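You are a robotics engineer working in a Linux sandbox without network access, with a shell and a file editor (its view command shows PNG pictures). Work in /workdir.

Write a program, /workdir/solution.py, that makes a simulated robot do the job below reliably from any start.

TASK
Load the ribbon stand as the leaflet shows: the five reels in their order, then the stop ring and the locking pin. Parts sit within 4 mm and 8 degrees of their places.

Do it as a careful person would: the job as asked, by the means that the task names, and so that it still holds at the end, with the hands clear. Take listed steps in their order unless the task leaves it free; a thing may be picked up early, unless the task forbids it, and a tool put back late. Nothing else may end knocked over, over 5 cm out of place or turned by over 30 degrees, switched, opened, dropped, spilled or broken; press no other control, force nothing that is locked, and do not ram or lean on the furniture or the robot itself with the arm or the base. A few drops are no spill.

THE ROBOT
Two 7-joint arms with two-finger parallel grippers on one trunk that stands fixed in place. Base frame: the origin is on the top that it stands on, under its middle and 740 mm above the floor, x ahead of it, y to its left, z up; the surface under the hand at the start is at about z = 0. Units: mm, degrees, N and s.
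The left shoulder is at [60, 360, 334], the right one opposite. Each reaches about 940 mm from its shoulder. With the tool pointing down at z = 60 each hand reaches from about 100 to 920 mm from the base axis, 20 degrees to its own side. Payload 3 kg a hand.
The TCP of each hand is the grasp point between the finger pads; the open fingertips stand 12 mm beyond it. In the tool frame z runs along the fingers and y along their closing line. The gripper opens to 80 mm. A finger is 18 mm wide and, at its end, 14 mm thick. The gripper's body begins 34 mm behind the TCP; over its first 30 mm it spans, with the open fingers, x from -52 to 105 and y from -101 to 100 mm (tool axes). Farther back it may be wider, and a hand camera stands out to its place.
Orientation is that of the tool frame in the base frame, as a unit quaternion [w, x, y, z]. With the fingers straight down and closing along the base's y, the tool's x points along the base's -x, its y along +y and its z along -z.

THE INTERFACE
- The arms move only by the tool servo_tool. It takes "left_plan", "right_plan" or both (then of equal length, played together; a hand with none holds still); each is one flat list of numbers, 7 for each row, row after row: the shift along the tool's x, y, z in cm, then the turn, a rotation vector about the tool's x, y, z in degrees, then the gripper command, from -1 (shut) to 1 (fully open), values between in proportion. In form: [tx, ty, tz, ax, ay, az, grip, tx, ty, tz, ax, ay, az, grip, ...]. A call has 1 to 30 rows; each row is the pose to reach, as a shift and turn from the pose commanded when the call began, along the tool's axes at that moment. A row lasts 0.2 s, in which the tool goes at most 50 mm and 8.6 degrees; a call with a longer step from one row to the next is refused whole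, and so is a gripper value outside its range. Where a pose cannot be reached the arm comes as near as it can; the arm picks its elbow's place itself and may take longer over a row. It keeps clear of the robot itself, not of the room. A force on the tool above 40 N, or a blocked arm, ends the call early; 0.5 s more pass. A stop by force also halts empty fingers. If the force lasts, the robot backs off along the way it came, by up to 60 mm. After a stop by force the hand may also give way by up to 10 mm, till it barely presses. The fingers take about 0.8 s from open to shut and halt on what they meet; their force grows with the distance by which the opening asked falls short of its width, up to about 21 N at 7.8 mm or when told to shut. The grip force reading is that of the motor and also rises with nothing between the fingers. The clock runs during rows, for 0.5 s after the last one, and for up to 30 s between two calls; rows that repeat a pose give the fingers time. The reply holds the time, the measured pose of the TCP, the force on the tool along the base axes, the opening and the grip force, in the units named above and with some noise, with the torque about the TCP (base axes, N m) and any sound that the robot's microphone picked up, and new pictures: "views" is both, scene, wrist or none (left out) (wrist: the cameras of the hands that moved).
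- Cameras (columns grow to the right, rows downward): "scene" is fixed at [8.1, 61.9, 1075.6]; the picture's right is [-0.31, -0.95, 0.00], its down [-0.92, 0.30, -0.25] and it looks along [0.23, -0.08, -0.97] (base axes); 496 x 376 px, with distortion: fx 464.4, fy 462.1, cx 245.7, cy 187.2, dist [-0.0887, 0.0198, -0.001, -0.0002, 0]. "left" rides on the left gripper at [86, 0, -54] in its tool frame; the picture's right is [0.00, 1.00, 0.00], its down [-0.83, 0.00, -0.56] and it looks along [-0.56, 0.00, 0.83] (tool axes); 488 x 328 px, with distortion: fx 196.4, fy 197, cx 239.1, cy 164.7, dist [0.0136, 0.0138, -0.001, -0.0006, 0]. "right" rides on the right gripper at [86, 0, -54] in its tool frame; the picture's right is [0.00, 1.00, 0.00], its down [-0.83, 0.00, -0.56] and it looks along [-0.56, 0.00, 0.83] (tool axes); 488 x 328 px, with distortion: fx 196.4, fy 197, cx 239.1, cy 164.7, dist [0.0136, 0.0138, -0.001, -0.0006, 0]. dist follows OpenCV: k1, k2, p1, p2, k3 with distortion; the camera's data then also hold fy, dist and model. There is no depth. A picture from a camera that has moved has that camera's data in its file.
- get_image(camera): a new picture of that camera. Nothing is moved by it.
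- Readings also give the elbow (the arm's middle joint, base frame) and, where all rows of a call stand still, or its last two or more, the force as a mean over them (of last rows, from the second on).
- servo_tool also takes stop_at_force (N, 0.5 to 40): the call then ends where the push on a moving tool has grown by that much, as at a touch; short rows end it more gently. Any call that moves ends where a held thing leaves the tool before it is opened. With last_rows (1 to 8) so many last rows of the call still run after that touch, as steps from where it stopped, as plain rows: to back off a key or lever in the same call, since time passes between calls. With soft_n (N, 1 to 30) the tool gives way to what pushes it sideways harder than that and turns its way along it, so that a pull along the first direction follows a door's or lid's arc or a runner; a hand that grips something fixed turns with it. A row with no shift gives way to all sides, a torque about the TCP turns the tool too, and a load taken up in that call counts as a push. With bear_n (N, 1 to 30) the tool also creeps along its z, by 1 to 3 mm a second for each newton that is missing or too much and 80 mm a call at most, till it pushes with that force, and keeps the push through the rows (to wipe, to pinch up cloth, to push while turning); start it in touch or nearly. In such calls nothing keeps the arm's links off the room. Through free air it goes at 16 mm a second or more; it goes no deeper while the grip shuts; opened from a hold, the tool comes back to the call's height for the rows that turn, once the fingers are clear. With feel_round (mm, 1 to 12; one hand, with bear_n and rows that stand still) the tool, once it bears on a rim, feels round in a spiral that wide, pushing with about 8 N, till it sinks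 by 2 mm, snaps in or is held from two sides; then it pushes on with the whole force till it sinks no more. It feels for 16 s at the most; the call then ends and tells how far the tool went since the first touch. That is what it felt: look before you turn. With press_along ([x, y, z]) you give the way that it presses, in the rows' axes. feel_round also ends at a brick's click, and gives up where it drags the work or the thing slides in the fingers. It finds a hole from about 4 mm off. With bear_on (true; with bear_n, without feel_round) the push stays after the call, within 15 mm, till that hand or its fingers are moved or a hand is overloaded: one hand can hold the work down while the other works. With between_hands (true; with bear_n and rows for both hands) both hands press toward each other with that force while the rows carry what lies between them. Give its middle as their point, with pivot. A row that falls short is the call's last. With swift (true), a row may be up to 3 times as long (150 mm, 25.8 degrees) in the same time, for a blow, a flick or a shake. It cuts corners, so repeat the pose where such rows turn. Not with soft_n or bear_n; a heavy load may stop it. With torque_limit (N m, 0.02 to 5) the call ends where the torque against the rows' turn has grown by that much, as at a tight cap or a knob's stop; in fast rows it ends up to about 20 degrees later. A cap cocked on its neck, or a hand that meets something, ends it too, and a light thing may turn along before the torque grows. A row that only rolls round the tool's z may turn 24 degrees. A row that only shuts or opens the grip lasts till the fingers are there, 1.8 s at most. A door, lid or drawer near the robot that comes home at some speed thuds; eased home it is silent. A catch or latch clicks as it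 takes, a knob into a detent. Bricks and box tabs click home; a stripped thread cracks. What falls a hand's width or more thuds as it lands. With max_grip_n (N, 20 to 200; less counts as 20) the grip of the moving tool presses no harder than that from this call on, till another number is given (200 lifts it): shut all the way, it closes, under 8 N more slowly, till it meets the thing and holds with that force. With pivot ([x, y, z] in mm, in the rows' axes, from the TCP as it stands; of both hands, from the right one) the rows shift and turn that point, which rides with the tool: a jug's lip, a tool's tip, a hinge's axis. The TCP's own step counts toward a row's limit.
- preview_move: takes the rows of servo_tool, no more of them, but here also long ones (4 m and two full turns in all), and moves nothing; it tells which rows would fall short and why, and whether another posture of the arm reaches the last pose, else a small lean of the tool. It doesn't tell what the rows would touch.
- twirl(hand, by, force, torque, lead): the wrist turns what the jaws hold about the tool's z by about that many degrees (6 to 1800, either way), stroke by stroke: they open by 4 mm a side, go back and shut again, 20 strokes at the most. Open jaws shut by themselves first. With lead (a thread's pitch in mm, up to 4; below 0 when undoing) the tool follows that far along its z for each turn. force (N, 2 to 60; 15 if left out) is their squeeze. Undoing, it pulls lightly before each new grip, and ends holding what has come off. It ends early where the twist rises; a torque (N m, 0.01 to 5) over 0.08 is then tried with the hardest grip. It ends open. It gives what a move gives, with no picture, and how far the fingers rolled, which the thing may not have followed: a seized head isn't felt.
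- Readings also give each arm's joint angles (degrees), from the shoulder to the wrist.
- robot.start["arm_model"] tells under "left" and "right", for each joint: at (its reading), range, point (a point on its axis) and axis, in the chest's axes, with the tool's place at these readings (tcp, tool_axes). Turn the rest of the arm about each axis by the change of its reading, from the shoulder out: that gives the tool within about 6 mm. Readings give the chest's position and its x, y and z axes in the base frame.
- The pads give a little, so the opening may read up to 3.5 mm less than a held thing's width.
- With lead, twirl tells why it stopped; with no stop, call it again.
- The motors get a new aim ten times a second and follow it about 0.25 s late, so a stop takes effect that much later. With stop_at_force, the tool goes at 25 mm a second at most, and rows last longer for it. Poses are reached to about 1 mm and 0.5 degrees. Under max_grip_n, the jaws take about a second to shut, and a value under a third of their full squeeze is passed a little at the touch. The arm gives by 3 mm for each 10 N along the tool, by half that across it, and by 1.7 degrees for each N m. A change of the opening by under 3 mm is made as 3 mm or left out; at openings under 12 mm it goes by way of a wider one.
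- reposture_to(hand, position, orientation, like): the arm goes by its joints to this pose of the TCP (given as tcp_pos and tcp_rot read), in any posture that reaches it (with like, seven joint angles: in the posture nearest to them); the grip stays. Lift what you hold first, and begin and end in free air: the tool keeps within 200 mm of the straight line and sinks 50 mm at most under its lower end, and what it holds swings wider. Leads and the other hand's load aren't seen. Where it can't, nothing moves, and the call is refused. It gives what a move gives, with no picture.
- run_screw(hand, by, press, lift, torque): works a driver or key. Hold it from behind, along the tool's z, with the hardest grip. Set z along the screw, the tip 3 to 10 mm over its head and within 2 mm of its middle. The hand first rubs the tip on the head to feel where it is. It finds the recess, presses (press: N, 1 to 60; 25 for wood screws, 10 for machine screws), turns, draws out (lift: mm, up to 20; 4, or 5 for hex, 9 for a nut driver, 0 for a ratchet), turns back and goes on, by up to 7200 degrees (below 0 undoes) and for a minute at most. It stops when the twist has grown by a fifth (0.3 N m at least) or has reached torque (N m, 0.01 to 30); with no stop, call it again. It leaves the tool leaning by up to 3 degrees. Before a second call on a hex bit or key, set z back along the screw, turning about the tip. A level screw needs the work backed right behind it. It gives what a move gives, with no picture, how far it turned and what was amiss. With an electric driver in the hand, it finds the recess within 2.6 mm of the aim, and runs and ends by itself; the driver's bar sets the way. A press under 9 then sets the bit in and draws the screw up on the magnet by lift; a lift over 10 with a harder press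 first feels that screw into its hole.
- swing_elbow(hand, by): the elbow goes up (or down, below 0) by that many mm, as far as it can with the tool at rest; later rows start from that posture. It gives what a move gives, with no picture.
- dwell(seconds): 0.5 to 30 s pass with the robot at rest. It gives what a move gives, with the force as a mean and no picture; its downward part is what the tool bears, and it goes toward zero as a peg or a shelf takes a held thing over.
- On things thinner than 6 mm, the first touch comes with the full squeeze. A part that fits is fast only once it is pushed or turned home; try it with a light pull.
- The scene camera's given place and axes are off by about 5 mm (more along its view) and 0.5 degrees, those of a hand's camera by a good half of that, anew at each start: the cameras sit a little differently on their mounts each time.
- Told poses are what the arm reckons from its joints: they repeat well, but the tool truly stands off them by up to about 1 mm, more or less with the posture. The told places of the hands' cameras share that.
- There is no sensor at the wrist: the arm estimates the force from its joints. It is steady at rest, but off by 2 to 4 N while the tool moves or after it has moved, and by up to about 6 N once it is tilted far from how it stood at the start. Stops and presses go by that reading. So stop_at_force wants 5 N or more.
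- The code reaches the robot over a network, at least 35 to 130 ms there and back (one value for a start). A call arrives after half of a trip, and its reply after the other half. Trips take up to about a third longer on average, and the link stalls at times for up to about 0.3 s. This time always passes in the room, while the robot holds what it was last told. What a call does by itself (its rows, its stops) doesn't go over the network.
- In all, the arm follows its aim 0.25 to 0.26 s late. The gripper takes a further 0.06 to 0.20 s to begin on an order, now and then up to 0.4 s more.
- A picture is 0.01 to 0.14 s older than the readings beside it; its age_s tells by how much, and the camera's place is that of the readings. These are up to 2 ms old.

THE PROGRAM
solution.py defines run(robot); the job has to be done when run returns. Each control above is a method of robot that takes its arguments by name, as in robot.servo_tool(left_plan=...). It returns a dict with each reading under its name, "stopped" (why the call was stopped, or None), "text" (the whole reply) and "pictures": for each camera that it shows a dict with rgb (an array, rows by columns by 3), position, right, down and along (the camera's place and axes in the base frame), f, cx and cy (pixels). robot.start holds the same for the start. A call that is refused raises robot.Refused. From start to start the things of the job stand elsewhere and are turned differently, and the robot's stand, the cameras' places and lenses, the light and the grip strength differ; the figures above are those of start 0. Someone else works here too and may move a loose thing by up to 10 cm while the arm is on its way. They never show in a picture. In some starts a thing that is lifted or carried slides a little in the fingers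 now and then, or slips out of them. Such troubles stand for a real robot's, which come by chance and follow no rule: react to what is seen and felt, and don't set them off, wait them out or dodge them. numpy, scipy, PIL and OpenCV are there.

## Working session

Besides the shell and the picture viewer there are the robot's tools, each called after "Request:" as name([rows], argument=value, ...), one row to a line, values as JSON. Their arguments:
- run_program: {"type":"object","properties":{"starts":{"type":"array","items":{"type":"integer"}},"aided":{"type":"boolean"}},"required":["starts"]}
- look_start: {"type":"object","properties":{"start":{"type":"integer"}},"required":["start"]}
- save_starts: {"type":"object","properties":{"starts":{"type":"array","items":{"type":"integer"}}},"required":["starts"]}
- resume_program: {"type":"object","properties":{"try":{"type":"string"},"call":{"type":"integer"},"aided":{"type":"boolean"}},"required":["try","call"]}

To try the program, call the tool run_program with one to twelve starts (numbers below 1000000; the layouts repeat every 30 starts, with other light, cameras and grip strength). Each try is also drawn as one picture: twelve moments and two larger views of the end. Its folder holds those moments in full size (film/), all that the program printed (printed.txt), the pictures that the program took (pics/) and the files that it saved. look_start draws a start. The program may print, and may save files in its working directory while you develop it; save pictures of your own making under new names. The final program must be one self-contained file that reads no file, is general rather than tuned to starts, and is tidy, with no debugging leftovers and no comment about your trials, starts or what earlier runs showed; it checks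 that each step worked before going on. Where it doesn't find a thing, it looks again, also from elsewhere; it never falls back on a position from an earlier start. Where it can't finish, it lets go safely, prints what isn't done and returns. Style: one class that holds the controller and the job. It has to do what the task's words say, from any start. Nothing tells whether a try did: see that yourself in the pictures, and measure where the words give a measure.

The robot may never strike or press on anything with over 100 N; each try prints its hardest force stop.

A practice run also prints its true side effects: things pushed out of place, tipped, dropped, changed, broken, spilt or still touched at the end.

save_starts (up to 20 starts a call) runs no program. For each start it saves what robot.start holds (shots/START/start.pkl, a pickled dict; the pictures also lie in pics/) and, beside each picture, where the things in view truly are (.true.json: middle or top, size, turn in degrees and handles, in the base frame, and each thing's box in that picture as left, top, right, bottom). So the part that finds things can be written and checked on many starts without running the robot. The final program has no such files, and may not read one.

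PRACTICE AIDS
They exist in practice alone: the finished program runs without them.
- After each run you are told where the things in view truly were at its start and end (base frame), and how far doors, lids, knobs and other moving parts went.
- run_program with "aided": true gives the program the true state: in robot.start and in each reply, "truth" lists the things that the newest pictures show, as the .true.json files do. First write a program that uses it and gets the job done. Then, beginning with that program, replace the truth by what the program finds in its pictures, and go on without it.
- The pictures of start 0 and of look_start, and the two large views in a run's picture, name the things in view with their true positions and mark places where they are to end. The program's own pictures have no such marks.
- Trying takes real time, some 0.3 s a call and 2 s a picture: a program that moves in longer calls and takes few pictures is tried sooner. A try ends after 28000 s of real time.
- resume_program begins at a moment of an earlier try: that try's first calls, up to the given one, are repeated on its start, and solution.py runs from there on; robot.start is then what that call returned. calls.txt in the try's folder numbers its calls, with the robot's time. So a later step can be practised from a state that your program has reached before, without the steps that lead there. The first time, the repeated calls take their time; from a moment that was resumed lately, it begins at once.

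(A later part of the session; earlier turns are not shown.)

Request:
run_program(starts=[30,31,32,33,34,35,36,37,38,39,40,41], aided=true)

```text
start 30: the program ran to its end; ended at 29 s after 24 calls; force stops 0; side effects: none; picture: runs/013_start30/film.png
truly, at the start (base frame, mm): ribbon stand middle [373.0, -66.0, 59.0], turned 35.0 degrees; red ribbon reel middle [445.0, -362.0, 39.0], turned -180.0 degrees; gold ribbon reel middle [335.0, 110.0, 39.0], turned 180.0 degrees; green ribbon reel middle [359.0, -273.0, 39.0], turned -180.0 degrees; pink ribbon reel middle [425.0, 200.0, 39.0], turned 180.0 degrees; blue ribbon reel middle [275.0, -364.0, 39.0], turned -180.0 degrees; stop ring middle [250.0, 110.0, 30.0], turned 180.0 degrees; locking pin middle [447.0, 275.0, 10.0], turned -90.0 degrees; stand leaflet middle [615.0, -80.0, 133.0], turned -90.0 degrees; parts board middle [340.0, 160.0, 8.0], turned -90.0 degrees; parts board middle [359.0, -318.0, 8.0], turned -90.0 degrees
truly, at the end (base frame, mm): ribbon stand middle [373.0, -66.0, 59.0], turned 35.0 degrees; red ribbon reel middle [445.0, -362.0, 39.0], turned -180.0 degrees; gold ribbon reel middle [335.0, 110.0, 39.0], turned 180.0 degrees; green ribbon reel middle [359.0, -273.0, 39.0], turned -180.0 degrees; pink ribbon reel middle [425.0, 200.0, 39.0], turned 180.0 degrees; blue ribbon reel middle [275.0, -364.0, 39.0], turned -180.0 degrees; stop ring middle [250.0, 110.0, 30.0], turned 180.0 degrees; locking pin middle [447.0, 275.0, 10.0], turned -90.0 degrees; parts board middle [340.0, 160.0, 8.0], turned -90.0 degrees; stand leaflet middle [615.0, -80.0, 133.0], turned -90.0 degrees
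real 28 cpu 1 calls 24 pics 8

start 31: the program ran to its end; ended at 31 s after 23 calls; force stops 0; side effects: none; picture: runs/013_start31/film.png
truly, at the start (base frame, mm): ribbon stand middle [280.0, -90.0, 59.0], turned -41.0 degrees; red ribbon reel middle [438.0, -375.0, 39.0], turned -176.0 degrees; gold ribbon reel middle [315.0, 107.0, 39.0], turned -170.0 degrees; green ribbon reel middle [347.0, -291.0, 39.0], turned -176.0 degrees; pink ribbon reel middle [388.0, 212.0, 39.0], turned -170.0 degrees; blue ribbon reel middle [268.0, -387.0, 39.0], turned -176.0 degrees; stop ring middle [231.0, 93.0, 30.0], turned -170.0 degrees; locking pin middle [474.0, 230.0, 10.0], turned 4.0 degrees; stand leaflet middle [615.0, -80.0, 133.0], turned -90.0 degrees; parts board middle [350.0, -336.0, 8.0], turned -86.0 degrees
truly, at the end (base frame, mm): ribbon stand middle [280.0, -90.0, 59.0], turned -41.0 degrees; red ribbon reel middle [438.0, -375.0, 39.0], turned -176.0 degrees; gold ribbon reel middle [315.0, 107.0, 39.0], turned -170.0 degrees; green ribbon reel middle [347.0, -291.0, 39.0], turned -176.0 degrees; pink ribbon reel middle [388.0, 212.0, 39.0], turned -170.0 degrees; blue ribbon reel middle [268.0, -387.0, 39.0], turned -176.0 degrees; stop ring middle [231.0, 93.0, 30.0], turned -170.0 degrees; locking pin middle [474.0, 230.0, 10.0], turned 4.0 degrees; parts board middle [311.0, 157.0, 8.0], turned -80.0 degrees; stand leaflet middle [615.0, -80.0, 133.0], turned -90.0 degrees
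real 29 cpu 1 calls 23 pics 8

start 32: the program ran to its end; ended at 24 s after 18 calls; force stops 0; side effects: none; picture: runs/013_start32/film.png
truly, at the start (base frame, mm): ribbon stand middle [332.0, -66.0, 59.0], turned 28.0 degrees; red ribbon reel middle [435.0, -343.0, 39.0], turned -177.0 degrees; gold ribbon reel middle [302.0, 112.0, 39.0], turned 174.0 degrees; green ribbon reel middle [345.0, -258.0, 39.0], turned -177.0 degrees; pink ribbon reel middle [402.0, 191.0, 39.0], turned 174.0 degrees; blue ribbon reel middle [265.0, -352.0, 39.0], turned -177.0 degrees; stop ring middle [218.0, 121.0, 30.0], turned 174.0 degrees; locking pin middle [258.0, 207.0, 28.0], turned -96.0 degrees; stand leaflet middle [609.0, -78.0, 133.0], turned -89.0 degrees; parts board middle [348.0, -303.0, 8.0], turned -87.0 degrees
truly, at the end (base frame, mm): ribbon stand middle [332.0, -66.0, 59.0], turned 28.0 degrees; red ribbon reel middle [435.0, -343.0, 39.0], turned -177.0 degrees; gold ribbon reel middle [302.0, 112.0, 39.0], turned 174.0 degrees; green ribbon reel middle [345.0, -258.0, 39.0], turned -177.0 degrees; pink ribbon reel middle [402.0, 191.0, 39.0], turned 174.0 degrees; blue ribbon reel middle [265.0, -352.0, 39.0], turned -177.0 degrees; stop ring middle [218.0, 121.0, 30.0], turned 174.0 degrees; locking pin middle [258.0, 207.0, 28.0], turned -96.0 degrees; stand leaflet middle [609.0, -78.0, 133.0], turned -89.0 degrees; parts board middle [313.0, 161.0, 8.0], turned -96.0 degrees; parts board middle [348.0, -303.0, 8.0], turned -87.0 degrees
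real 23 cpu 1 calls 18 pics 6

start 33: the program ran to its end; ended at 24 s after 18 calls; force stops 0; side effects: none; picture: runs/013_start33/film.png
truly, at the start (base frame, mm): ribbon stand middle [323.0, -116.0, 59.0], turned -155.0 degrees; red ribbon reel middle [388.0, -410.0, 39.0], turned 180.0 degrees; gold ribbon reel middle [275.0, 55.0, 39.0], turned 177.0 degrees; green ribbon reel middle [303.0, -320.0, 39.0], turned 180.0 degrees; pink ribbon reel middle [369.0, 140.0, 39.0], turned 177.0 degrees; blue ribbon reel middle [218.0, -410.0, 39.0], turned 180.0 degrees; stop ring middle [190.0, 60.0, 30.0], turned 177.0 degrees; locking pin middle [285.0, 278.0, 10.0], turned -61.0 degrees; stand leaflet middle [559.0, -96.0, 133.0], turned -91.0 degrees
truly, at the end (base frame, mm): ribbon stand middle [323.0, -116.0, 59.0], turned -155.0 degrees; red ribbon reel middle [388.0, -410.0, 39.0], turned 180.0 degrees; gold ribbon reel middle [275.0, 55.0, 39.0], turned 177.0 degrees; green ribbon reel middle [303.0, -320.0, 39.0], turned 180.0 degrees; pink ribbon reel middle [369.0, 140.0, 39.0], turned 177.0 degrees; blue ribbon reel middle [218.0, -410.0, 39.0], turned 180.0 degrees; stop ring middle [190.0, 60.0, 30.0], turned 177.0 degrees; locking pin middle [285.0, 278.0, 10.0], turned -61.0 degrees; stand leaflet middle [559.0, -96.0, 133.0], turned -91.0 degrees; parts board middle [282.0, 105.0, 8.0], turned -93.0 degrees; parts board middle [303.0, -365.0, 8.0], turned -90.0 degrees
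real 25 cpu 1 calls 18 pics 6

start 34: the program ran to its end; ended at 31 s after 23 calls; force stops 0; side effects: none; picture: runs/013_start34/film.png
truly, at the start (base frame, mm): ribbon stand middle [280.0, -95.0, 59.0], turned 156.0 degrees; red ribbon reel middle [427.0, -373.0, 39.0], turned 177.0 degrees; gold ribbon reel middle [323.0, 97.0, 39.0], turned -175.0 degrees; green ribbon reel middle [346.0, -279.0, 39.0], turned 177.0 degrees; pink ribbon reel middle [405.0, 194.0, 39.0], turned -175.0 degrees; blue ribbon reel middle [257.0, -365.0, 39.0], turned 177.0 degrees; stop ring middle [239.0, 90.0, 30.0], turned -175.0 degrees; locking pin middle [466.0, 238.0, 10.0], turned 171.0 degrees; stand leaflet middle [615.0, -80.0, 133.0], turned -90.0 degrees; parts board middle [324.0, 147.0, 8.0], turned -85.0 degrees; parts board middle [344.0, -324.0, 8.0], turned -93.0 degrees
truly, at the end (base frame, mm): ribbon stand middle [280.0, -95.0, 59.0], turned 156.0 degrees; red ribbon reel middle [427.0, -373.0, 39.0], turned 177.0 degrees; gold ribbon reel middle [323.0, 97.0, 39.0], turned -175.0 degrees; green ribbon reel middle [346.0, -279.0, 39.0], turned 177.0 degrees; pink ribbon reel middle [405.0, 194.0, 39.0], turned -175.0 degrees; blue ribbon reel middle [257.0, -365.0, 39.0], turned 177.0 degrees; stop ring middle [239.0, 90.0, 30.0], turned -175.0 degrees; locking pin middle [466.0, 238.0, 10.0], turned 171.0 degrees; parts board middle [324.0, 147.0, 8.0], turned -85.0 degrees; stand leaflet middle [615.0, -80.0, 133.0], turned -90.0 degrees
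real 32 cpu 1 calls 23 pics 8

start 35: the program ran to its end; ended at 31 s after 21 calls; force stops 0; side effects: none; picture: runs/013_start35/film.png
truly, at the start (base frame, mm): ribbon stand middle [323.0, -86.0, 59.0], turned 158.0 degrees; red ribbon reel middle [428.0, -372.0, 39.0], turned -173.0 degrees; gold ribbon reel middle [324.0, 113.0, 39.0], turned -165.0 degrees; green ribbon reel middle [332.0, -294.0, 39.0], turned -173.0 degrees; pink ribbon reel middle [388.0, 223.0, 39.0], turned -165.0 degrees; blue ribbon reel middle [259.0, -394.0, 39.0], turned -173.0 degrees; stop ring middle [242.0, 91.0, 30.0], turned -165.0 degrees; locking pin middle [425.0, -33.0, 10.0], turned -160.0 degrees; stand leaflet middle [615.0, -80.0, 133.0], turned -90.0 degrees; parts board middle [316.0, 162.0, 8.0], turned -75.0 degrees; parts board middle [338.0, -338.0, 8.0], turned -83.0 degrees
truly, at the end (base frame, mm): ribbon stand middle [258.0, -86.0, 59.0], turned 156.0 degrees; red ribbon reel middle [428.0, -372.0, 39.0], turned -173.0 degrees; gold ribbon reel middle [324.0, 113.0, 39.0], turned -165.0 degrees; green ribbon reel middle [332.0, -294.0, 39.0], turned -173.0 degrees; pink ribbon reel middle [388.0, 223.0, 39.0], turned -165.0 degrees; blue ribbon reel middle [259.0, -394.0, 39.0], turned -173.0 degrees; stop ring middle [242.0, 91.0, 30.0], turned -165.0 degrees; locking pin middle [425.0, -33.0, 10.0], turned -160.0 degrees; stand leaflet middle [615.0, -80.0, 133.0], turned -90.0 degrees; parts board middle [316.0, 162.0, 8.0], turned -75.0 degrees; parts board middle [338.0, -338.0, 8.0], turned -83.0 degrees
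real 27 cpu 1 calls 21 pics 7

start 36: the program ran to its end; ended at 32 s after 24 calls; force stops 0; side effects: none; picture: runs/013_start36/film.png
truly, at the start (base frame, mm): ribbon stand middle [313.0, -93.0, 59.0], turned 167.0 degrees; red ribbon reel middle [434.0, -380.0, 39.0], turned -176.0 degrees; gold ribbon reel middle [297.0, 120.0, 39.0], turned -180.0 degrees; green ribbon reel middle [343.0, -296.0, 39.0], turned -176.0 degrees; pink ribbon reel middle [387.0, 210.0, 39.0], turned -180.0 degrees; blue ribbon reel middle [265.0, -392.0, 39.0], turned -176.0 degrees; stop ring middle [212.0, 119.0, 30.0], turned -180.0 degrees; locking pin middle [370.0, 38.0, 10.0], turned -94.0 degrees; stand leaflet middle [615.0, -94.0, 133.0], turned -90.0 degrees; parts board middle [302.0, 170.0, 8.0], turned -90.0 degrees; parts board middle [346.0, -341.0, 8.0], turned -86.0 degrees
truly, at the end (base frame, mm): ribbon stand middle [313.0, -93.0, 59.0], turned 167.0 degrees; red ribbon reel middle [434.0, -380.0, 39.0], turned -176.0 degrees; gold ribbon reel middle [297.0, 120.0, 39.0], turned -180.0 degrees; green ribbon reel middle [343.0, -296.0, 39.0], turned -176.0 degrees; pink ribbon reel middle [387.0, 210.0, 39.0], turned -180.0 degrees; blue ribbon reel middle [265.0, -392.0, 39.0], turned -176.0 degrees; stop ring middle [212.0, 119.0, 30.0], turned -180.0 degrees; locking pin middle [370.0, 38.0, 10.0], turned -94.0 degrees; parts board middle [302.0, 170.0, 8.0], turned -90.0 degrees; stand leaflet middle [615.0, -94.0, 133.0], turned -90.0 degrees; parts board middle [346.0, -341.0, 8.0], turned -86.0 degrees
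real 31 cpu 1 calls 24 pics 8

start 37: the program ran to its end; ended at 30 s after 24 calls; force stops 0; side effects: none; picture: runs/013_start37/film.png
truly, at the start (base frame, mm): ribbon stand middle [367.0, -135.0, 59.0], turned -98.0 degrees; red ribbon reel middle [389.0, -439.0, 39.0], turned 178.0 degrees; gold ribbon reel middle [285.0, 60.0, 39.0], turned 180.0 degrees; green ribbon reel middle [308.0, -346.0, 39.0], turned 178.0 degrees; pink ribbon reel middle [375.0, 150.0, 39.0], turned 180.0 degrees; blue ribbon reel middle [219.0, -432.0, 39.0], turned 178.0 degrees; stop ring middle [200.0, 60.0, 30.0], turned -180.0 degrees; locking pin middle [277.0, 227.0, 10.0], turned -96.0 degrees; stand leaflet middle [565.0, -130.0, 133.0], turned -90.0 degrees; parts board middle [306.0, -391.0, 8.0], turned -92.0 degrees
truly, at the end (base frame, mm): ribbon stand middle [367.0, -135.0, 59.0], turned -98.0 degrees; red ribbon reel middle [389.0, -439.0, 39.0], turned 178.0 degrees; gold ribbon reel middle [285.0, 60.0, 39.0], turned 180.0 degrees; green ribbon reel middle [308.0, -346.0, 39.0], turned 178.0 degrees; pink ribbon reel middle [375.0, 150.0, 39.0], turned 180.0 degrees; blue ribbon reel middle [219.0, -432.0, 39.0], turned 178.0 degrees; stop ring middle [200.0, 60.0, 30.0], turned -180.0 degrees; locking pin middle [277.0, 227.0, 10.0], turned -96.0 degrees; parts board middle [290.0, 110.0, 8.0], turned -90.0 degrees; stand leaflet middle [565.0, -130.0, 133.0], turned -90.0 degrees
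real 32 cpu 1 calls 24 pics 8

start 38: the program ran to its end; ended at 31 s after 21 calls; force stops 0; side effects: none; picture: runs/013_start38/film.png
truly, at the start (base frame, mm): ribbon stand middle [301.0, -107.0, 59.0], turned 158.0 degrees; red ribbon reel middle [434.0, -370.0, 39.0], turned -174.0 degrees; gold ribbon reel middle [330.0, 125.0, 39.0], turned -173.0 degrees; green ribbon reel middle [339.0, -290.0, 39.0], turned -174.0 degrees; pink ribbon reel middle [408.0, 225.0, 39.0], turned -173.0 degrees; blue ribbon reel middle [265.0, -389.0, 39.0], turned -174.0 degrees; stop ring middle [246.0, 114.0, 30.0], turned -173.0 degrees; locking pin middle [317.0, -27.0, 10.0], turned 89.0 degrees; stand leaflet middle [609.0, -74.0, 133.0], turned -91.0 degrees; parts board middle [329.0, 175.0, 8.0], turned -83.0 degrees
truly, at the end (base frame, mm): ribbon stand middle [301.0, -107.0, 59.0], turned 158.0 degrees; red ribbon reel middle [434.0, -370.0, 39.0], turned -174.0 degrees; gold ribbon reel middle [330.0, 125.0, 39.0], turned -173.0 degrees; green ribbon reel middle [339.0, -290.0, 39.0], turned -174.0 degrees; pink ribbon reel middle [408.0, 225.0, 39.0], turned -173.0 degrees; blue ribbon reel middle [265.0, -389.0, 39.0], turned -174.0 degrees; stop ring middle [246.0, 114.0, 30.0], turned -173.0 degrees; locking pin middle [317.0, -27.0, 10.0], turned 89.0 degrees; parts board middle [329.0, 175.0, 8.0], turned -83.0 degrees; stand leaflet middle [609.0, -74.0, 133.0], turned -91.0 degrees; parts board middle [344.0, -335.0, 8.0], turned -84.0 degrees
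real 31 cpu 1 calls 21 pics 8

start 39: the program ran to its end; ended at 34 s after 24 calls; force stops 0; side effects: none; picture: runs/013_start39/film.png
truly, at the start (base frame, mm): ribbon stand middle [274.0, -94.0, 59.0], turned -3.0 degrees; red ribbon reel middle [430.0, -426.0, 39.0], turned 174.0 degrees; gold ribbon reel middle [315.0, 42.0, 39.0], turned -177.0 degrees; green ribbon reel middle [354.0, -329.0, 39.0], turned 174.0 degrees; pink ribbon reel middle [401.0, 136.0, 39.0], turned -177.0 degrees; blue ribbon reel middle [260.0, -410.0, 39.0], turned 174.0 degrees; stop ring middle [230.0, 38.0, 30.0], turned -177.0 degrees; locking pin middle [349.0, 260.0, 10.0], turned -146.0 degrees; stand leaflet middle [615.0, -130.0, 133.0], turned -90.0 degrees
truly, at the end (base frame, mm): ribbon stand middle [274.0, -94.0, 59.0], turned -3.0 degrees; red ribbon reel middle [430.0, -426.0, 39.0], turned 174.0 degrees; gold ribbon reel middle [315.0, 42.0, 39.0], turned -177.0 degrees; green ribbon reel middle [354.0, -329.0, 39.0], turned 174.0 degrees; pink ribbon reel middle [401.0, 136.0, 39.0], turned -177.0 degrees; blue ribbon reel middle [260.0, -410.0, 39.0], turned 174.0 degrees; stop ring middle [230.0, 38.0, 30.0], turned -177.0 degrees; locking pin middle [349.0, 260.0, 10.0], turned -146.0 degrees; parts board middle [318.0, 92.0, 8.0], turned -87.0 degrees
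real 32 cpu 1 calls 24 pics 8

start 40: the program ran to its end; ended at 24 s after 17 calls; force stops 0; side effects: none; picture: runs/013_start40/film.png
truly, at the start (base frame, mm): ribbon stand middle [231.0, -93.0, 59.0], turned 146.0 degrees; red ribbon reel middle [439.0, -374.0, 39.0], turned -177.0 degrees; gold ribbon reel middle [312.0, 105.0, 39.0], turned -177.0 degrees; green ribbon reel middle [349.0, -289.0, 39.0], turned -177.0 degrees; pink ribbon reel middle [398.0, 199.0, 39.0], turned -177.0 degrees; blue ribbon reel middle [270.0, -383.0, 39.0], turned -177.0 degrees; stop ring middle [227.0, 101.0, 30.0], turned -177.0 degrees; locking pin middle [310.0, 370.0, 10.0], turned 86.0 degrees; stand leaflet middle [615.0, -80.0, 133.0], turned -90.0 degrees; parts board middle [352.0, -334.0, 8.0], turned -87.0 degrees; parts board middle [315.0, 155.0, 8.0], turned -87.0 degrees
truly, at the end (base frame, mm): ribbon stand middle [231.0, -93.0, 59.0], turned 146.0 degrees; red ribbon reel middle [439.0, -374.0, 39.0], turned -177.0 degrees; gold ribbon reel middle [312.0, 105.0, 39.0], turned -177.0 degrees; green ribbon reel middle [349.0, -289.0, 39.0], turned -177.0 degrees; pink ribbon reel middle [398.0, 199.0, 39.0], turned -177.0 degrees; blue ribbon reel middle [270.0, -383.0, 39.0], turned -177.0 degrees; stop ring middle [227.0, 101.0, 30.0], turned -177.0 degrees; locking pin middle [310.0, 370.0, 10.0], turned 86.0 degrees; parts board middle [315.0, 155.0, 8.0], turned -87.0 degrees; parts board middle [352.0, -334.0, 8.0], turned -87.0 degrees; stand leaflet middle [615.0, -80.0, 133.0], turned -90.0 degrees
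real 24 cpu 1 calls 17 pics 6

start 41: the program ran to its end; ended at 31 s after 23 calls; force stops 0; side effects: none; picture: runs/013_start41/film.png
truly, at the start (base frame, mm): ribbon stand middle [284.0, -74.0, 59.0], turned 15.0 degrees; red ribbon reel middle [430.0, -357.0, 39.0], turned 180.0 degrees; gold ribbon reel middle [317.0, 117.0, 39.0], turned 175.0 degrees; green ribbon reel middle [345.0, -267.0, 39.0], turned 180.0 degrees; pink ribbon reel middle [414.0, 200.0, 39.0], turned 175.0 degrees; blue ribbon reel middle [260.0, -357.0, 39.0], turned 180.0 degrees; stop ring middle [232.0, 124.0, 30.0], turned 175.0 degrees; locking pin middle [269.0, 211.0, 28.0], turned -95.0 degrees; stand leaflet middle [603.0, -83.0, 133.0], turned -90.0 degrees; parts board middle [345.0, -312.0, 8.0], turned -90.0 degrees; parts board middle [326.0, 167.0, 8.0], turned -95.0 degrees
truly, at the end (base frame, mm): ribbon stand middle [284.0, -74.0, 59.0], turned 15.0 degrees; red ribbon reel middle [430.0, -357.0, 39.0], turned 180.0 degrees; gold ribbon reel middle [317.0, 117.0, 39.0], turned 175.0 degrees; green ribbon reel middle [345.0, -267.0, 39.0], turned 180.0 degrees; pink ribbon reel middle [414.0, 200.0, 39.0], turned 175.0 degrees; blue ribbon reel middle [260.0, -357.0, 39.0], turned 180.0 degrees; stop ring middle [232.0, 124.0, 30.0], turned 175.0 degrees; locking pin middle [269.0, 211.0, 28.0], turned -95.0 degrees; parts board middle [326.0, 167.0, 8.0], turned -95.0 degrees; stand leaflet middle [603.0, -83.0, 133.0], turned -90.0 degrees
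real 32 cpu 1 calls 23 pics 8
```

Request:
run_program(starts=[42,43,44,45,46,47,48,49,50,51,52,53], aided=true)

```text
start 42: the program ran to its end; ended at 26 s after 18 calls; force stops 0; side effects: none; picture: runs/014_start42/film.png
truly, at the start (base frame, mm): ribbon stand middle [360.0, -45.0, 59.0], turned 156.0 degrees; red ribbon reel middle [431.0, -327.0, 39.0], turned -175.0 degrees; gold ribbon reel middle [337.0, 178.0, 39.0], turned -168.0 degrees; green ribbon reel middle [339.0, -245.0, 39.0], turned -175.0 degrees; pink ribbon reel middle [406.0, 285.0, 39.0], turned -168.0 degrees; blue ribbon reel middle [262.0, -342.0, 39.0], turned -175.0 degrees; stop ring middle [254.0, 160.0, 30.0], turned -168.0 degrees; locking pin middle [264.0, 254.0, 28.0], turned -78.0 degrees; stand leaflet middle [608.0, -22.0, 133.0], turned -91.0 degrees; parts board middle [331.0, 228.0, 8.0], turned -78.0 degrees; parts board middle [343.0, -289.0, 8.0], turned -85.0 degrees
truly, at the end (base frame, mm): ribbon stand middle [360.0, -45.0, 59.0], turned 156.0 degrees; red ribbon reel middle [431.0, -327.0, 39.0], turned -175.0 degrees; gold ribbon reel middle [337.0, 178.0, 39.0], turned -168.0 degrees; green ribbon reel middle [339.0, -245.0, 39.0], turned -175.0 degrees; pink ribbon reel middle [406.0, 285.0, 39.0], turned -168.0 degrees; blue ribbon reel middle [262.0, -342.0, 39.0], turned -175.0 degrees; stop ring middle [254.0, 160.0, 30.0], turned -168.0 degrees; locking pin middle [264.0, 254.0, 28.0], turned -78.0 degrees; stand leaflet middle [608.0, -22.0, 133.0], turned -91.0 degrees; parts board middle [343.0, -289.0, 8.0], turned -85.0 degrees; parts board middle [331.0, 228.0, 8.0], turned -78.0 degrees
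real 33 cpu 0 calls 18 pics 6

start 43: the program ran to its end; ended at 33 s after 24 calls; force stops 0; side effects: none; picture: runs/014_start43/film.png
truly, at the start (base frame, mm): ribbon stand middle [316.0, -68.0, 59.0], turned -18.0 degrees; red ribbon reel middle [389.0, -375.0, 39.0], turned 179.0 degrees; gold ribbon reel middle [315.0, 176.0, 39.0], turned -90.0 degrees; green ribbon reel middle [306.0, -283.0, 39.0], turned 179.0 degrees; pink ribbon reel middle [225.0, 266.0, 39.0], turned -90.0 degrees; blue ribbon reel middle [219.0, -371.0, 39.0], turned 179.0 degrees; stop ring middle [314.0, 91.0, 30.0], turned -90.0 degrees; locking pin middle [423.0, 202.0, 10.0], turned 80.0 degrees; stand leaflet middle [565.0, -80.0, 133.0], turned -90.0 degrees
truly, at the end (base frame, mm): ribbon stand middle [316.0, -68.0, 59.0], turned -18.0 degrees; red ribbon reel middle [389.0, -375.0, 39.0], turned 179.0 degrees; gold ribbon reel middle [315.0, 176.0, 39.0], turned -90.0 degrees; green ribbon reel middle [306.0, -283.0, 39.0], turned 179.0 degrees; pink ribbon reel middle [225.0, 266.0, 39.0], turned -90.0 degrees; blue ribbon reel middle [219.0, -371.0, 39.0], turned 179.0 degrees; stop ring middle [314.0, 91.0, 30.0], turned -90.0 degrees; locking pin middle [423.0, 202.0, 10.0], turned 80.0 degrees; parts board middle [265.0, 181.0, 8.0], turned 0.0 degrees; stand leaflet middle [565.0, -80.0, 133.0], turned -90.0 degrees
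real 35 cpu 1 calls 24 pics 8

start 44: the program ran to its end; ended at 24 s after 18 calls; force stops 0; side effects: none; picture: runs/014_start44/film.png
truly, at the start (base frame, mm): ribbon stand middle [369.0, -45.0, 59.0], turned -175.0 degrees; red ribbon reel middle [438.0, -379.0, 39.0], turned -177.0 degrees; gold ribbon reel middle [335.0, 110.0, 39.0], turned 180.0 degrees; green ribbon reel middle [348.0, -294.0, 39.0], turned -177.0 degrees; pink ribbon reel middle [425.0, 200.0, 39.0], turned 180.0 degrees; blue ribbon reel middle [268.0, -389.0, 39.0], turned -177.0 degrees; stop ring middle [250.0, 110.0, 30.0], turned 180.0 degrees; locking pin middle [261.0, 406.0, 10.0], turned 1.0 degrees; stand leaflet middle [616.0, -103.0, 133.0], turned -91.0 degrees; parts board middle [340.0, 160.0, 8.0], turned -90.0 degrees; parts board middle [350.0, -339.0, 8.0], turned -87.0 degrees
truly, at the end (base frame, mm): ribbon stand middle [371.0, -112.0, 59.0], turned 179.0 degrees; red ribbon reel middle [438.0, -379.0, 39.0], turned -177.0 degrees; gold ribbon reel middle [335.0, 110.0, 39.0], turned 180.0 degrees; green ribbon reel middle [348.0, -294.0, 39.0], turned -177.0 degrees; pink ribbon reel middle [425.0, 200.0, 39.0], turned 180.0 degrees; blue ribbon reel middle [268.0, -389.0, 39.0], turned -177.0 degrees; stop ring middle [250.0, 110.0, 30.0], turned 180.0 degrees; locking pin middle [261.0, 406.0, 10.0], turned 1.0 degrees; stand leaflet middle [616.0, -103.0, 133.0], turned -91.0 degrees; parts board middle [340.0, 160.0, 8.0], turned -90.0 degrees; parts board middle [350.0, -339.0, 8.0], turned -87.0 degrees
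real 28 cpu 0 calls 18 pics 6

start 45: the program ran to its end; ended at 27 s after 19 calls; force stops 0; side effects: none; picture: runs/014_start45/film.png
truly, at the start (base frame, mm): ribbon stand middle [277.0, -45.0, 59.0], turned 145.0 degrees; red ribbon reel middle [428.0, -347.0, 39.0], turned 172.0 degrees; gold ribbon reel middle [309.0, 148.0, 39.0], turned 173.0 degrees; green ribbon reel middle [356.0, -246.0, 39.0], turned 172.0 degrees; pink ribbon reel middle [409.0, 225.0, 39.0], turned 173.0 degrees; blue ribbon reel middle [259.0, -324.0, 39.0], turned 172.0 degrees; stop ring middle [224.0, 158.0, 30.0], turned 173.0 degrees; locking pin middle [266.0, 244.0, 28.0], turned -97.0 degrees; stand leaflet middle [615.0, -30.0, 133.0], turned -90.0 degrees; parts board middle [320.0, 197.0, 8.0], turned -97.0 degrees
truly, at the end (base frame, mm): ribbon stand middle [277.0, -45.0, 59.0], turned 145.0 degrees; red ribbon reel middle [428.0, -347.0, 39.0], turned 172.0 degrees; gold ribbon reel middle [309.0, 148.0, 39.0], turned 173.0 degrees; green ribbon reel middle [356.0, -246.0, 39.0], turned 172.0 degrees; pink ribbon reel middle [409.0, 225.0, 39.0], turned 173.0 degrees; blue ribbon reel middle [259.0, -324.0, 39.0], turned 172.0 degrees; stop ring middle [224.0, 158.0, 30.0], turned 173.0 degrees; locking pin middle [266.0, 244.0, 28.0], turned -97.0 degrees; parts board middle [320.0, 197.0, 8.0], turned -97.0 degrees; parts board middle [350.0, -291.0, 8.0], turned -98.0 degrees; stand leaflet middle [615.0, -30.0, 133.0], turned -90.0 degrees
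real 31 cpu 0 calls 19 pics 6

start 46: the program ran to its end; ended at 30 s after 23 calls; force stops 0; side effects: none; picture: runs/014_start46/film.png
truly, at the start (base frame, mm): ribbon stand middle [280.0, -78.0, 59.0], turned -145.0 degrees; red ribbon reel middle [431.0, -393.0, 39.0], turned 175.0 degrees; gold ribbon reel middle [317.0, 117.0, 39.0], turned 176.0 degrees; green ribbon reel middle [354.0, -296.0, 39.0], turned 175.0 degrees; pink ribbon reel middle [413.0, 201.0, 39.0], turned 176.0 degrees; blue ribbon reel middle [261.0, -378.0, 39.0], turned 175.0 degrees; locking pin middle [506.0, 331.0, 10.0], turned -51.0 degrees; stand leaflet middle [613.0, -83.0, 133.0], turned -91.0 degrees; parts board middle [326.0, 167.0, 8.0], turned -94.0 degrees; parts board middle [350.0, -341.0, 8.0], turned -95.0 degrees
truly, at the end (base frame, mm): ribbon stand middle [280.0, -78.0, 59.0], turned -145.0 degrees; red ribbon reel middle [431.0, -393.0, 39.0], turned 175.0 degrees; gold ribbon reel middle [317.0, 117.0, 39.0], turned 176.0 degrees; green ribbon reel middle [354.0, -296.0, 39.0], turned 175.0 degrees; pink ribbon reel middle [413.0, 201.0, 39.0], turned 176.0 degrees; blue ribbon reel middle [261.0, -378.0, 39.0], turned 175.0 degrees; stop ring middle [233.0, 123.0, 30.0], turned 176.0 degrees; locking pin middle [506.0, 331.0, 10.0], turned -51.0 degrees; parts board middle [326.0, 167.0, 8.0], turned -94.0 degrees; stand leaflet middle [613.0, -83.0, 133.0], turned -91.0 degrees
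real 34 cpu 0 calls 23 pics 8

start 47: the program ran to its end; ended at 29 s after 24 calls; force stops 0; side effects: none; picture: runs/014_start47/film.png
truly, at the start (base frame, mm): ribbon stand middle [351.0, 8.0, 59.0], turned 25.0 degrees; red ribbon reel middle [441.0, -260.0, 39.0], turned -176.0 degrees; gold ribbon reel middle [314.0, 206.0, 39.0], turned 179.0 degrees; green ribbon reel middle [351.0, -175.0, 39.0], turned -176.0 degrees; pink ribbon reel middle [405.0, 294.0, 39.0], turned 179.0 degrees; blue ribbon reel middle [272.0, -271.0, 39.0], turned -176.0 degrees; stop ring middle [229.0, 207.0, 30.0], turned 179.0 degrees; locking pin middle [480.0, 147.0, 8.0], turned -65.0 degrees; stand leaflet middle [615.0, 20.0, 133.0], turned -90.0 degrees; parts board middle [320.0, 256.0, 8.0], turned -91.0 degrees; parts board middle [354.0, -220.0, 8.0], turned -86.0 degrees
truly, at the end (base frame, mm): ribbon stand middle [351.0, 8.0, 59.0], turned 25.0 degrees; red ribbon reel middle [441.0, -260.0, 39.0], turned -176.0 degrees; gold ribbon reel middle [314.0, 206.0, 39.0], turned 179.0 degrees; green ribbon reel middle [351.0, -175.0, 39.0], turned -176.0 degrees; pink ribbon reel middle [405.0, 294.0, 39.0], turned 179.0 degrees; blue ribbon reel middle [272.0, -271.0, 39.0], turned -176.0 degrees; stop ring middle [229.0, 207.0, 30.0], turned 179.0 degrees; locking pin middle [480.0, 147.0, 8.0], turned -65.0 degrees; stand leaflet middle [615.0, 20.0, 133.0], turned -90.0 degrees; parts board middle [320.0, 256.0, 8.0], turned -91.0 degrees; parts board middle [354.0, -220.0, 8.0], turned -86.0 degrees
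real 33 cpu 1 calls 24 pics 8

start 48: the program ran to its end; ended at 27 s after 18 calls; force stops 0; side effects: none; picture: runs/014_start48/film.png
truly, at the start (base frame, mm): ribbon stand middle [365.0, -119.0, 59.0], turned -96.0 degrees; red ribbon reel middle [430.0, -404.0, 39.0], turned -171.0 degrees; gold ribbon reel middle [337.0, 58.0, 39.0], turned -180.0 degrees; green ribbon reel middle [331.0, -329.0, 39.0], turned -171.0 degrees; pink ribbon reel middle [426.0, 149.0, 39.0], turned -180.0 degrees; blue ribbon reel middle [262.0, -432.0, 39.0], turned -171.0 degrees; stop ring middle [252.0, 57.0, 30.0], turned -180.0 degrees; locking pin middle [271.0, 330.0, 10.0], turned 93.0 degrees; stand leaflet middle [611.0, -133.0, 133.0], turned -91.0 degrees; parts board middle [342.0, 108.0, 8.0], turned -90.0 degrees
truly, at the end (base frame, mm): ribbon stand middle [273.0, -126.0, 59.0], turned -81.0 degrees; red ribbon reel middle [430.0, -404.0, 39.0], turned -171.0 degrees; gold ribbon reel middle [337.0, 58.0, 39.0], turned -180.0 degrees; green ribbon reel middle [331.0, -329.0, 39.0], turned -171.0 degrees; pink ribbon reel middle [426.0, 149.0, 39.0], turned -180.0 degrees; blue ribbon reel middle [262.0, -432.0, 39.0], turned -171.0 degrees; stop ring middle [252.0, 57.0, 30.0], turned -180.0 degrees; locking pin middle [271.0, 330.0, 10.0], turned 93.0 degrees; stand leaflet middle [611.0, -133.0, 133.0], turned -91.0 degrees; parts board middle [342.0, 108.0, 8.0], turned -90.0 degrees; parts board middle [339.0, -374.0, 8.0], turned -81.0 degrees
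real 30 cpu 0 calls 18 pics 6

start 49: the program ran to its end; ended at 33 s after 21 calls; force stops 0; side effects: none; picture: runs/014_start49/film.png
truly, at the start (base frame, mm): ribbon stand middle [257.0, -136.0, 59.0], turned 152.0 degrees; red ribbon reel middle [435.0, -420.0, 39.0], turned 176.0 degrees; gold ribbon reel middle [331.0, 53.0, 39.0], turned -171.0 degrees; green ribbon reel middle [357.0, -324.0, 39.0], turned 176.0 degrees; pink ribbon reel middle [406.0, 156.0, 39.0], turned -171.0 degrees; blue ribbon reel middle [266.0, -407.0, 39.0], turned 176.0 degrees; stop ring middle [247.0, 40.0, 30.0], turned -171.0 degrees; locking pin middle [481.0, 103.0, 10.0], turned 170.0 degrees; stand leaflet middle [615.0, -130.0, 133.0], turned -90.0 degrees; parts board middle [329.0, 103.0, 8.0], turned -81.0 degrees; parts board middle [354.0, -369.0, 8.0], turned -94.0 degrees
truly, at the end (base frame, mm): ribbon stand middle [257.0, -136.0, 59.0], turned 152.0 degrees; red ribbon reel middle [435.0, -420.0, 39.0], turned 176.0 degrees; gold ribbon reel middle [331.0, 53.0, 39.0], turned -171.0 degrees; green ribbon reel middle [357.0, -324.0, 39.0], turned 176.0 degrees; pink ribbon reel middle [406.0, 156.0, 39.0], turned -171.0 degrees; blue ribbon reel middle [266.0, -407.0, 39.0], turned 176.0 degrees; stop ring middle [247.0, 40.0, 30.0], turned -171.0 degrees; locking pin middle [481.0, 103.0, 10.0], turned 170.0 degrees; parts board middle [329.0, 103.0, 8.0], turned -81.0 degrees; stand leaflet middle [615.0, -130.0, 133.0], turned -90.0 degrees
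real 38 cpu 1 calls 21 pics 8

start 50: the program ran to its end; ended at 31 s after 23 calls; force stops 0; side effects: none; picture: runs/014_start50/film.png
truly, at the start (base frame, mm): ribbon stand middle [264.0, -88.0, 59.0], turned 22.0 degrees; red ribbon reel middle [425.0, -349.0, 39.0], turned -173.0 degrees; gold ribbon reel middle [329.0, 118.0, 39.0], turned 171.0 degrees; green ribbon reel middle [330.0, -270.0, 39.0], turned -173.0 degrees; pink ribbon reel middle [432.0, 192.0, 39.0], turned 171.0 degrees; blue ribbon reel middle [256.0, -370.0, 39.0], turned -173.0 degrees; stop ring middle [245.0, 131.0, 30.0], turned 171.0 degrees; locking pin middle [494.0, 87.0, 10.0], turned -114.0 degrees; stand leaflet middle [615.0, -80.0, 133.0], turned -90.0 degrees; parts board middle [342.0, 166.0, 8.0], turned -99.0 degrees
truly, at the end (base frame, mm): ribbon stand middle [264.0, -88.0, 59.0], turned 22.0 degrees; red ribbon reel middle [425.0, -349.0, 39.0], turned -173.0 degrees; gold ribbon reel middle [329.0, 118.0, 39.0], turned 171.0 degrees; green ribbon reel middle [330.0, -270.0, 39.0], turned -173.0 degrees; pink ribbon reel middle [432.0, 192.0, 39.0], turned 171.0 degrees; blue ribbon reel middle [256.0, -370.0, 39.0], turned -173.0 degrees; stop ring middle [245.0, 131.0, 30.0], turned 171.0 degrees; locking pin middle [494.0, 87.0, 10.0], turned -114.0 degrees; stand leaflet middle [615.0, -80.0, 133.0], turned -90.0 degrees; parts board middle [342.0, 166.0, 8.0], turned -99.0 degrees; parts board middle [335.0, -315.0, 8.0], turned -83.0 degrees
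real 41 cpu 1 calls 23 pics 8

start 51: the program ran to its end; ended at 32 s after 24 calls; force stops 0; side effects: none; picture: runs/014_start51/film.png
truly, at the start (base frame, mm): ribbon stand middle [342.0, -34.0, 59.0], turned 42.0 degrees; red ribbon reel middle [429.0, -318.0, 39.0], turned -173.0 degrees; gold ribbon reel middle [339.0, 162.0, 39.0], turned -177.0 degrees; green ribbon reel middle [334.0, -239.0, 39.0], turned -173.0 degrees; pink ribbon reel middle [424.0, 257.0, 39.0], turned -177.0 degrees; blue ribbon reel middle [260.0, -339.0, 39.0], turned -173.0 degrees; stop ring middle [254.0, 157.0, 30.0], turned -177.0 degrees; locking pin middle [489.0, 250.0, 10.0], turned 180.0 degrees; stand leaflet middle [609.0, -30.0, 133.0], turned -89.0 degrees; parts board middle [341.0, 212.0, 8.0], turned -87.0 degrees; parts board middle [339.0, -284.0, 8.0], turned -83.0 degrees
truly, at the end (base frame, mm): ribbon stand middle [342.0, -34.0, 59.0], turned 42.0 degrees; red ribbon reel middle [429.0, -318.0, 39.0], turned -173.0 degrees; gold ribbon reel middle [339.0, 162.0, 39.0], turned -177.0 degrees; green ribbon reel middle [334.0, -239.0, 39.0], turned -173.0 degrees; pink ribbon reel middle [424.0, 257.0, 39.0], turned -177.0 degrees; blue ribbon reel middle [260.0, -339.0, 39.0], turned -173.0 degrees; stop ring middle [254.0, 157.0, 30.0], turned -177.0 degrees; locking pin middle [489.0, 250.0, 10.0], turned 180.0 degrees; parts board middle [341.0, 212.0, 8.0], turned -87.0 degrees; stand leaflet middle [609.0, -30.0, 133.0], turned -89.0 degrees
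real 42 cpu 1 calls 24 pics 8

start 52: the program ran to its end; ended at 31 s after 22 calls; force stops 0; side effects: none; picture: runs/014_start52/film.png
truly, at the start (base frame, mm): ribbon stand middle [249.0, -21.0, 59.0], turned -10.0 degrees; red ribbon reel middle [392.0, -330.0, 39.0], turned 179.0 degrees; gold ribbon reel middle [277.0, 169.0, 39.0], turned -174.0 degrees; green ribbon reel middle [308.0, -239.0, 39.0], turned 179.0 degrees; pink ribbon reel middle [357.0, 268.0, 39.0], turned -174.0 degrees; blue ribbon reel middle [222.0, -329.0, 39.0], turned 179.0 degrees; stop ring middle [192.0, 160.0, 30.0], turned -174.0 degrees; locking pin middle [284.0, 30.0, 16.0], turned -30.0 degrees; stand leaflet middle [565.0, -30.0, 133.0], turned -90.0 degrees; parts board middle [277.0, 219.0, 8.0], turned -84.0 degrees
truly, at the end (base frame, mm): ribbon stand middle [249.0, -21.0, 59.0], turned -10.0 degrees; red ribbon reel middle [392.0, -330.0, 39.0], turned 179.0 degrees; gold ribbon reel middle [277.0, 169.0, 39.0], turned -174.0 degrees; green ribbon reel middle [308.0, -239.0, 39.0], turned 179.0 degrees; blue ribbon reel middle [222.0, -329.0, 39.0], turned 179.0 degrees; stop ring middle [192.0, 160.0, 30.0], turned -174.0 degrees; locking pin middle [284.0, 30.0, 16.0], turned -30.0 degrees; parts board middle [277.0, 219.0, 8.0], turned -84.0 degrees; stand leaflet middle [565.0, -30.0, 133.0], turned -90.0 degrees; parts board middle [308.0, -284.0, 8.0], turned -91.0 degrees
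real 39 cpu 1 calls 22 pics 8

start 53: the program ran to its end; ended at 32 s after 24 calls; force stops 0; side effects: none; picture: runs/014_start53/film.png
truly, at the start (base frame, mm): ribbon stand middle [320.0, -82.0, 59.0], turned 16.0 degrees; red ribbon reel middle [425.0, -390.0, 39.0], turned 177.0 degrees; gold ribbon reel middle [319.0, 120.0, 39.0], turned 177.0 degrees; green ribbon reel middle [345.0, -296.0, 39.0], turned 177.0 degrees; pink ribbon reel middle [413.0, 206.0, 39.0], turned 177.0 degrees; blue ribbon reel middle [256.0, -381.0, 39.0], turned 177.0 degrees; stop ring middle [234.0, 124.0, 30.0], turned 177.0 degrees; locking pin middle [268.0, 212.0, 28.0], turned -93.0 degrees; stand leaflet middle [608.0, -97.0, 133.0], turned -91.0 degrees; parts board middle [326.0, 170.0, 8.0], turned -93.0 degrees; parts board middle [343.0, -341.0, 8.0], turned -93.0 degrees
truly, at the end (base frame, mm): ribbon stand middle [320.0, -82.0, 59.0], turned 16.0 degrees; red ribbon reel middle [425.0, -390.0, 39.0], turned 177.0 degrees; gold ribbon reel middle [319.0, 120.0, 39.0], turned 177.0 degrees; green ribbon reel middle [345.0, -296.0, 39.0], turned 177.0 degrees; pink ribbon reel middle [413.0, 206.0, 39.0], turned 177.0 degrees; blue ribbon reel middle [256.0, -381.0, 39.0], turned 177.0 degrees; stop ring middle [234.0, 124.0, 30.0], turned 177.0 degrees; locking pin middle [268.0, 212.0, 28.0], turned -93.0 degrees; parts board middle [326.0, 170.0, 8.0], turned -93.0 degrees
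real 37 cpu 1 calls 24 pics 8
```

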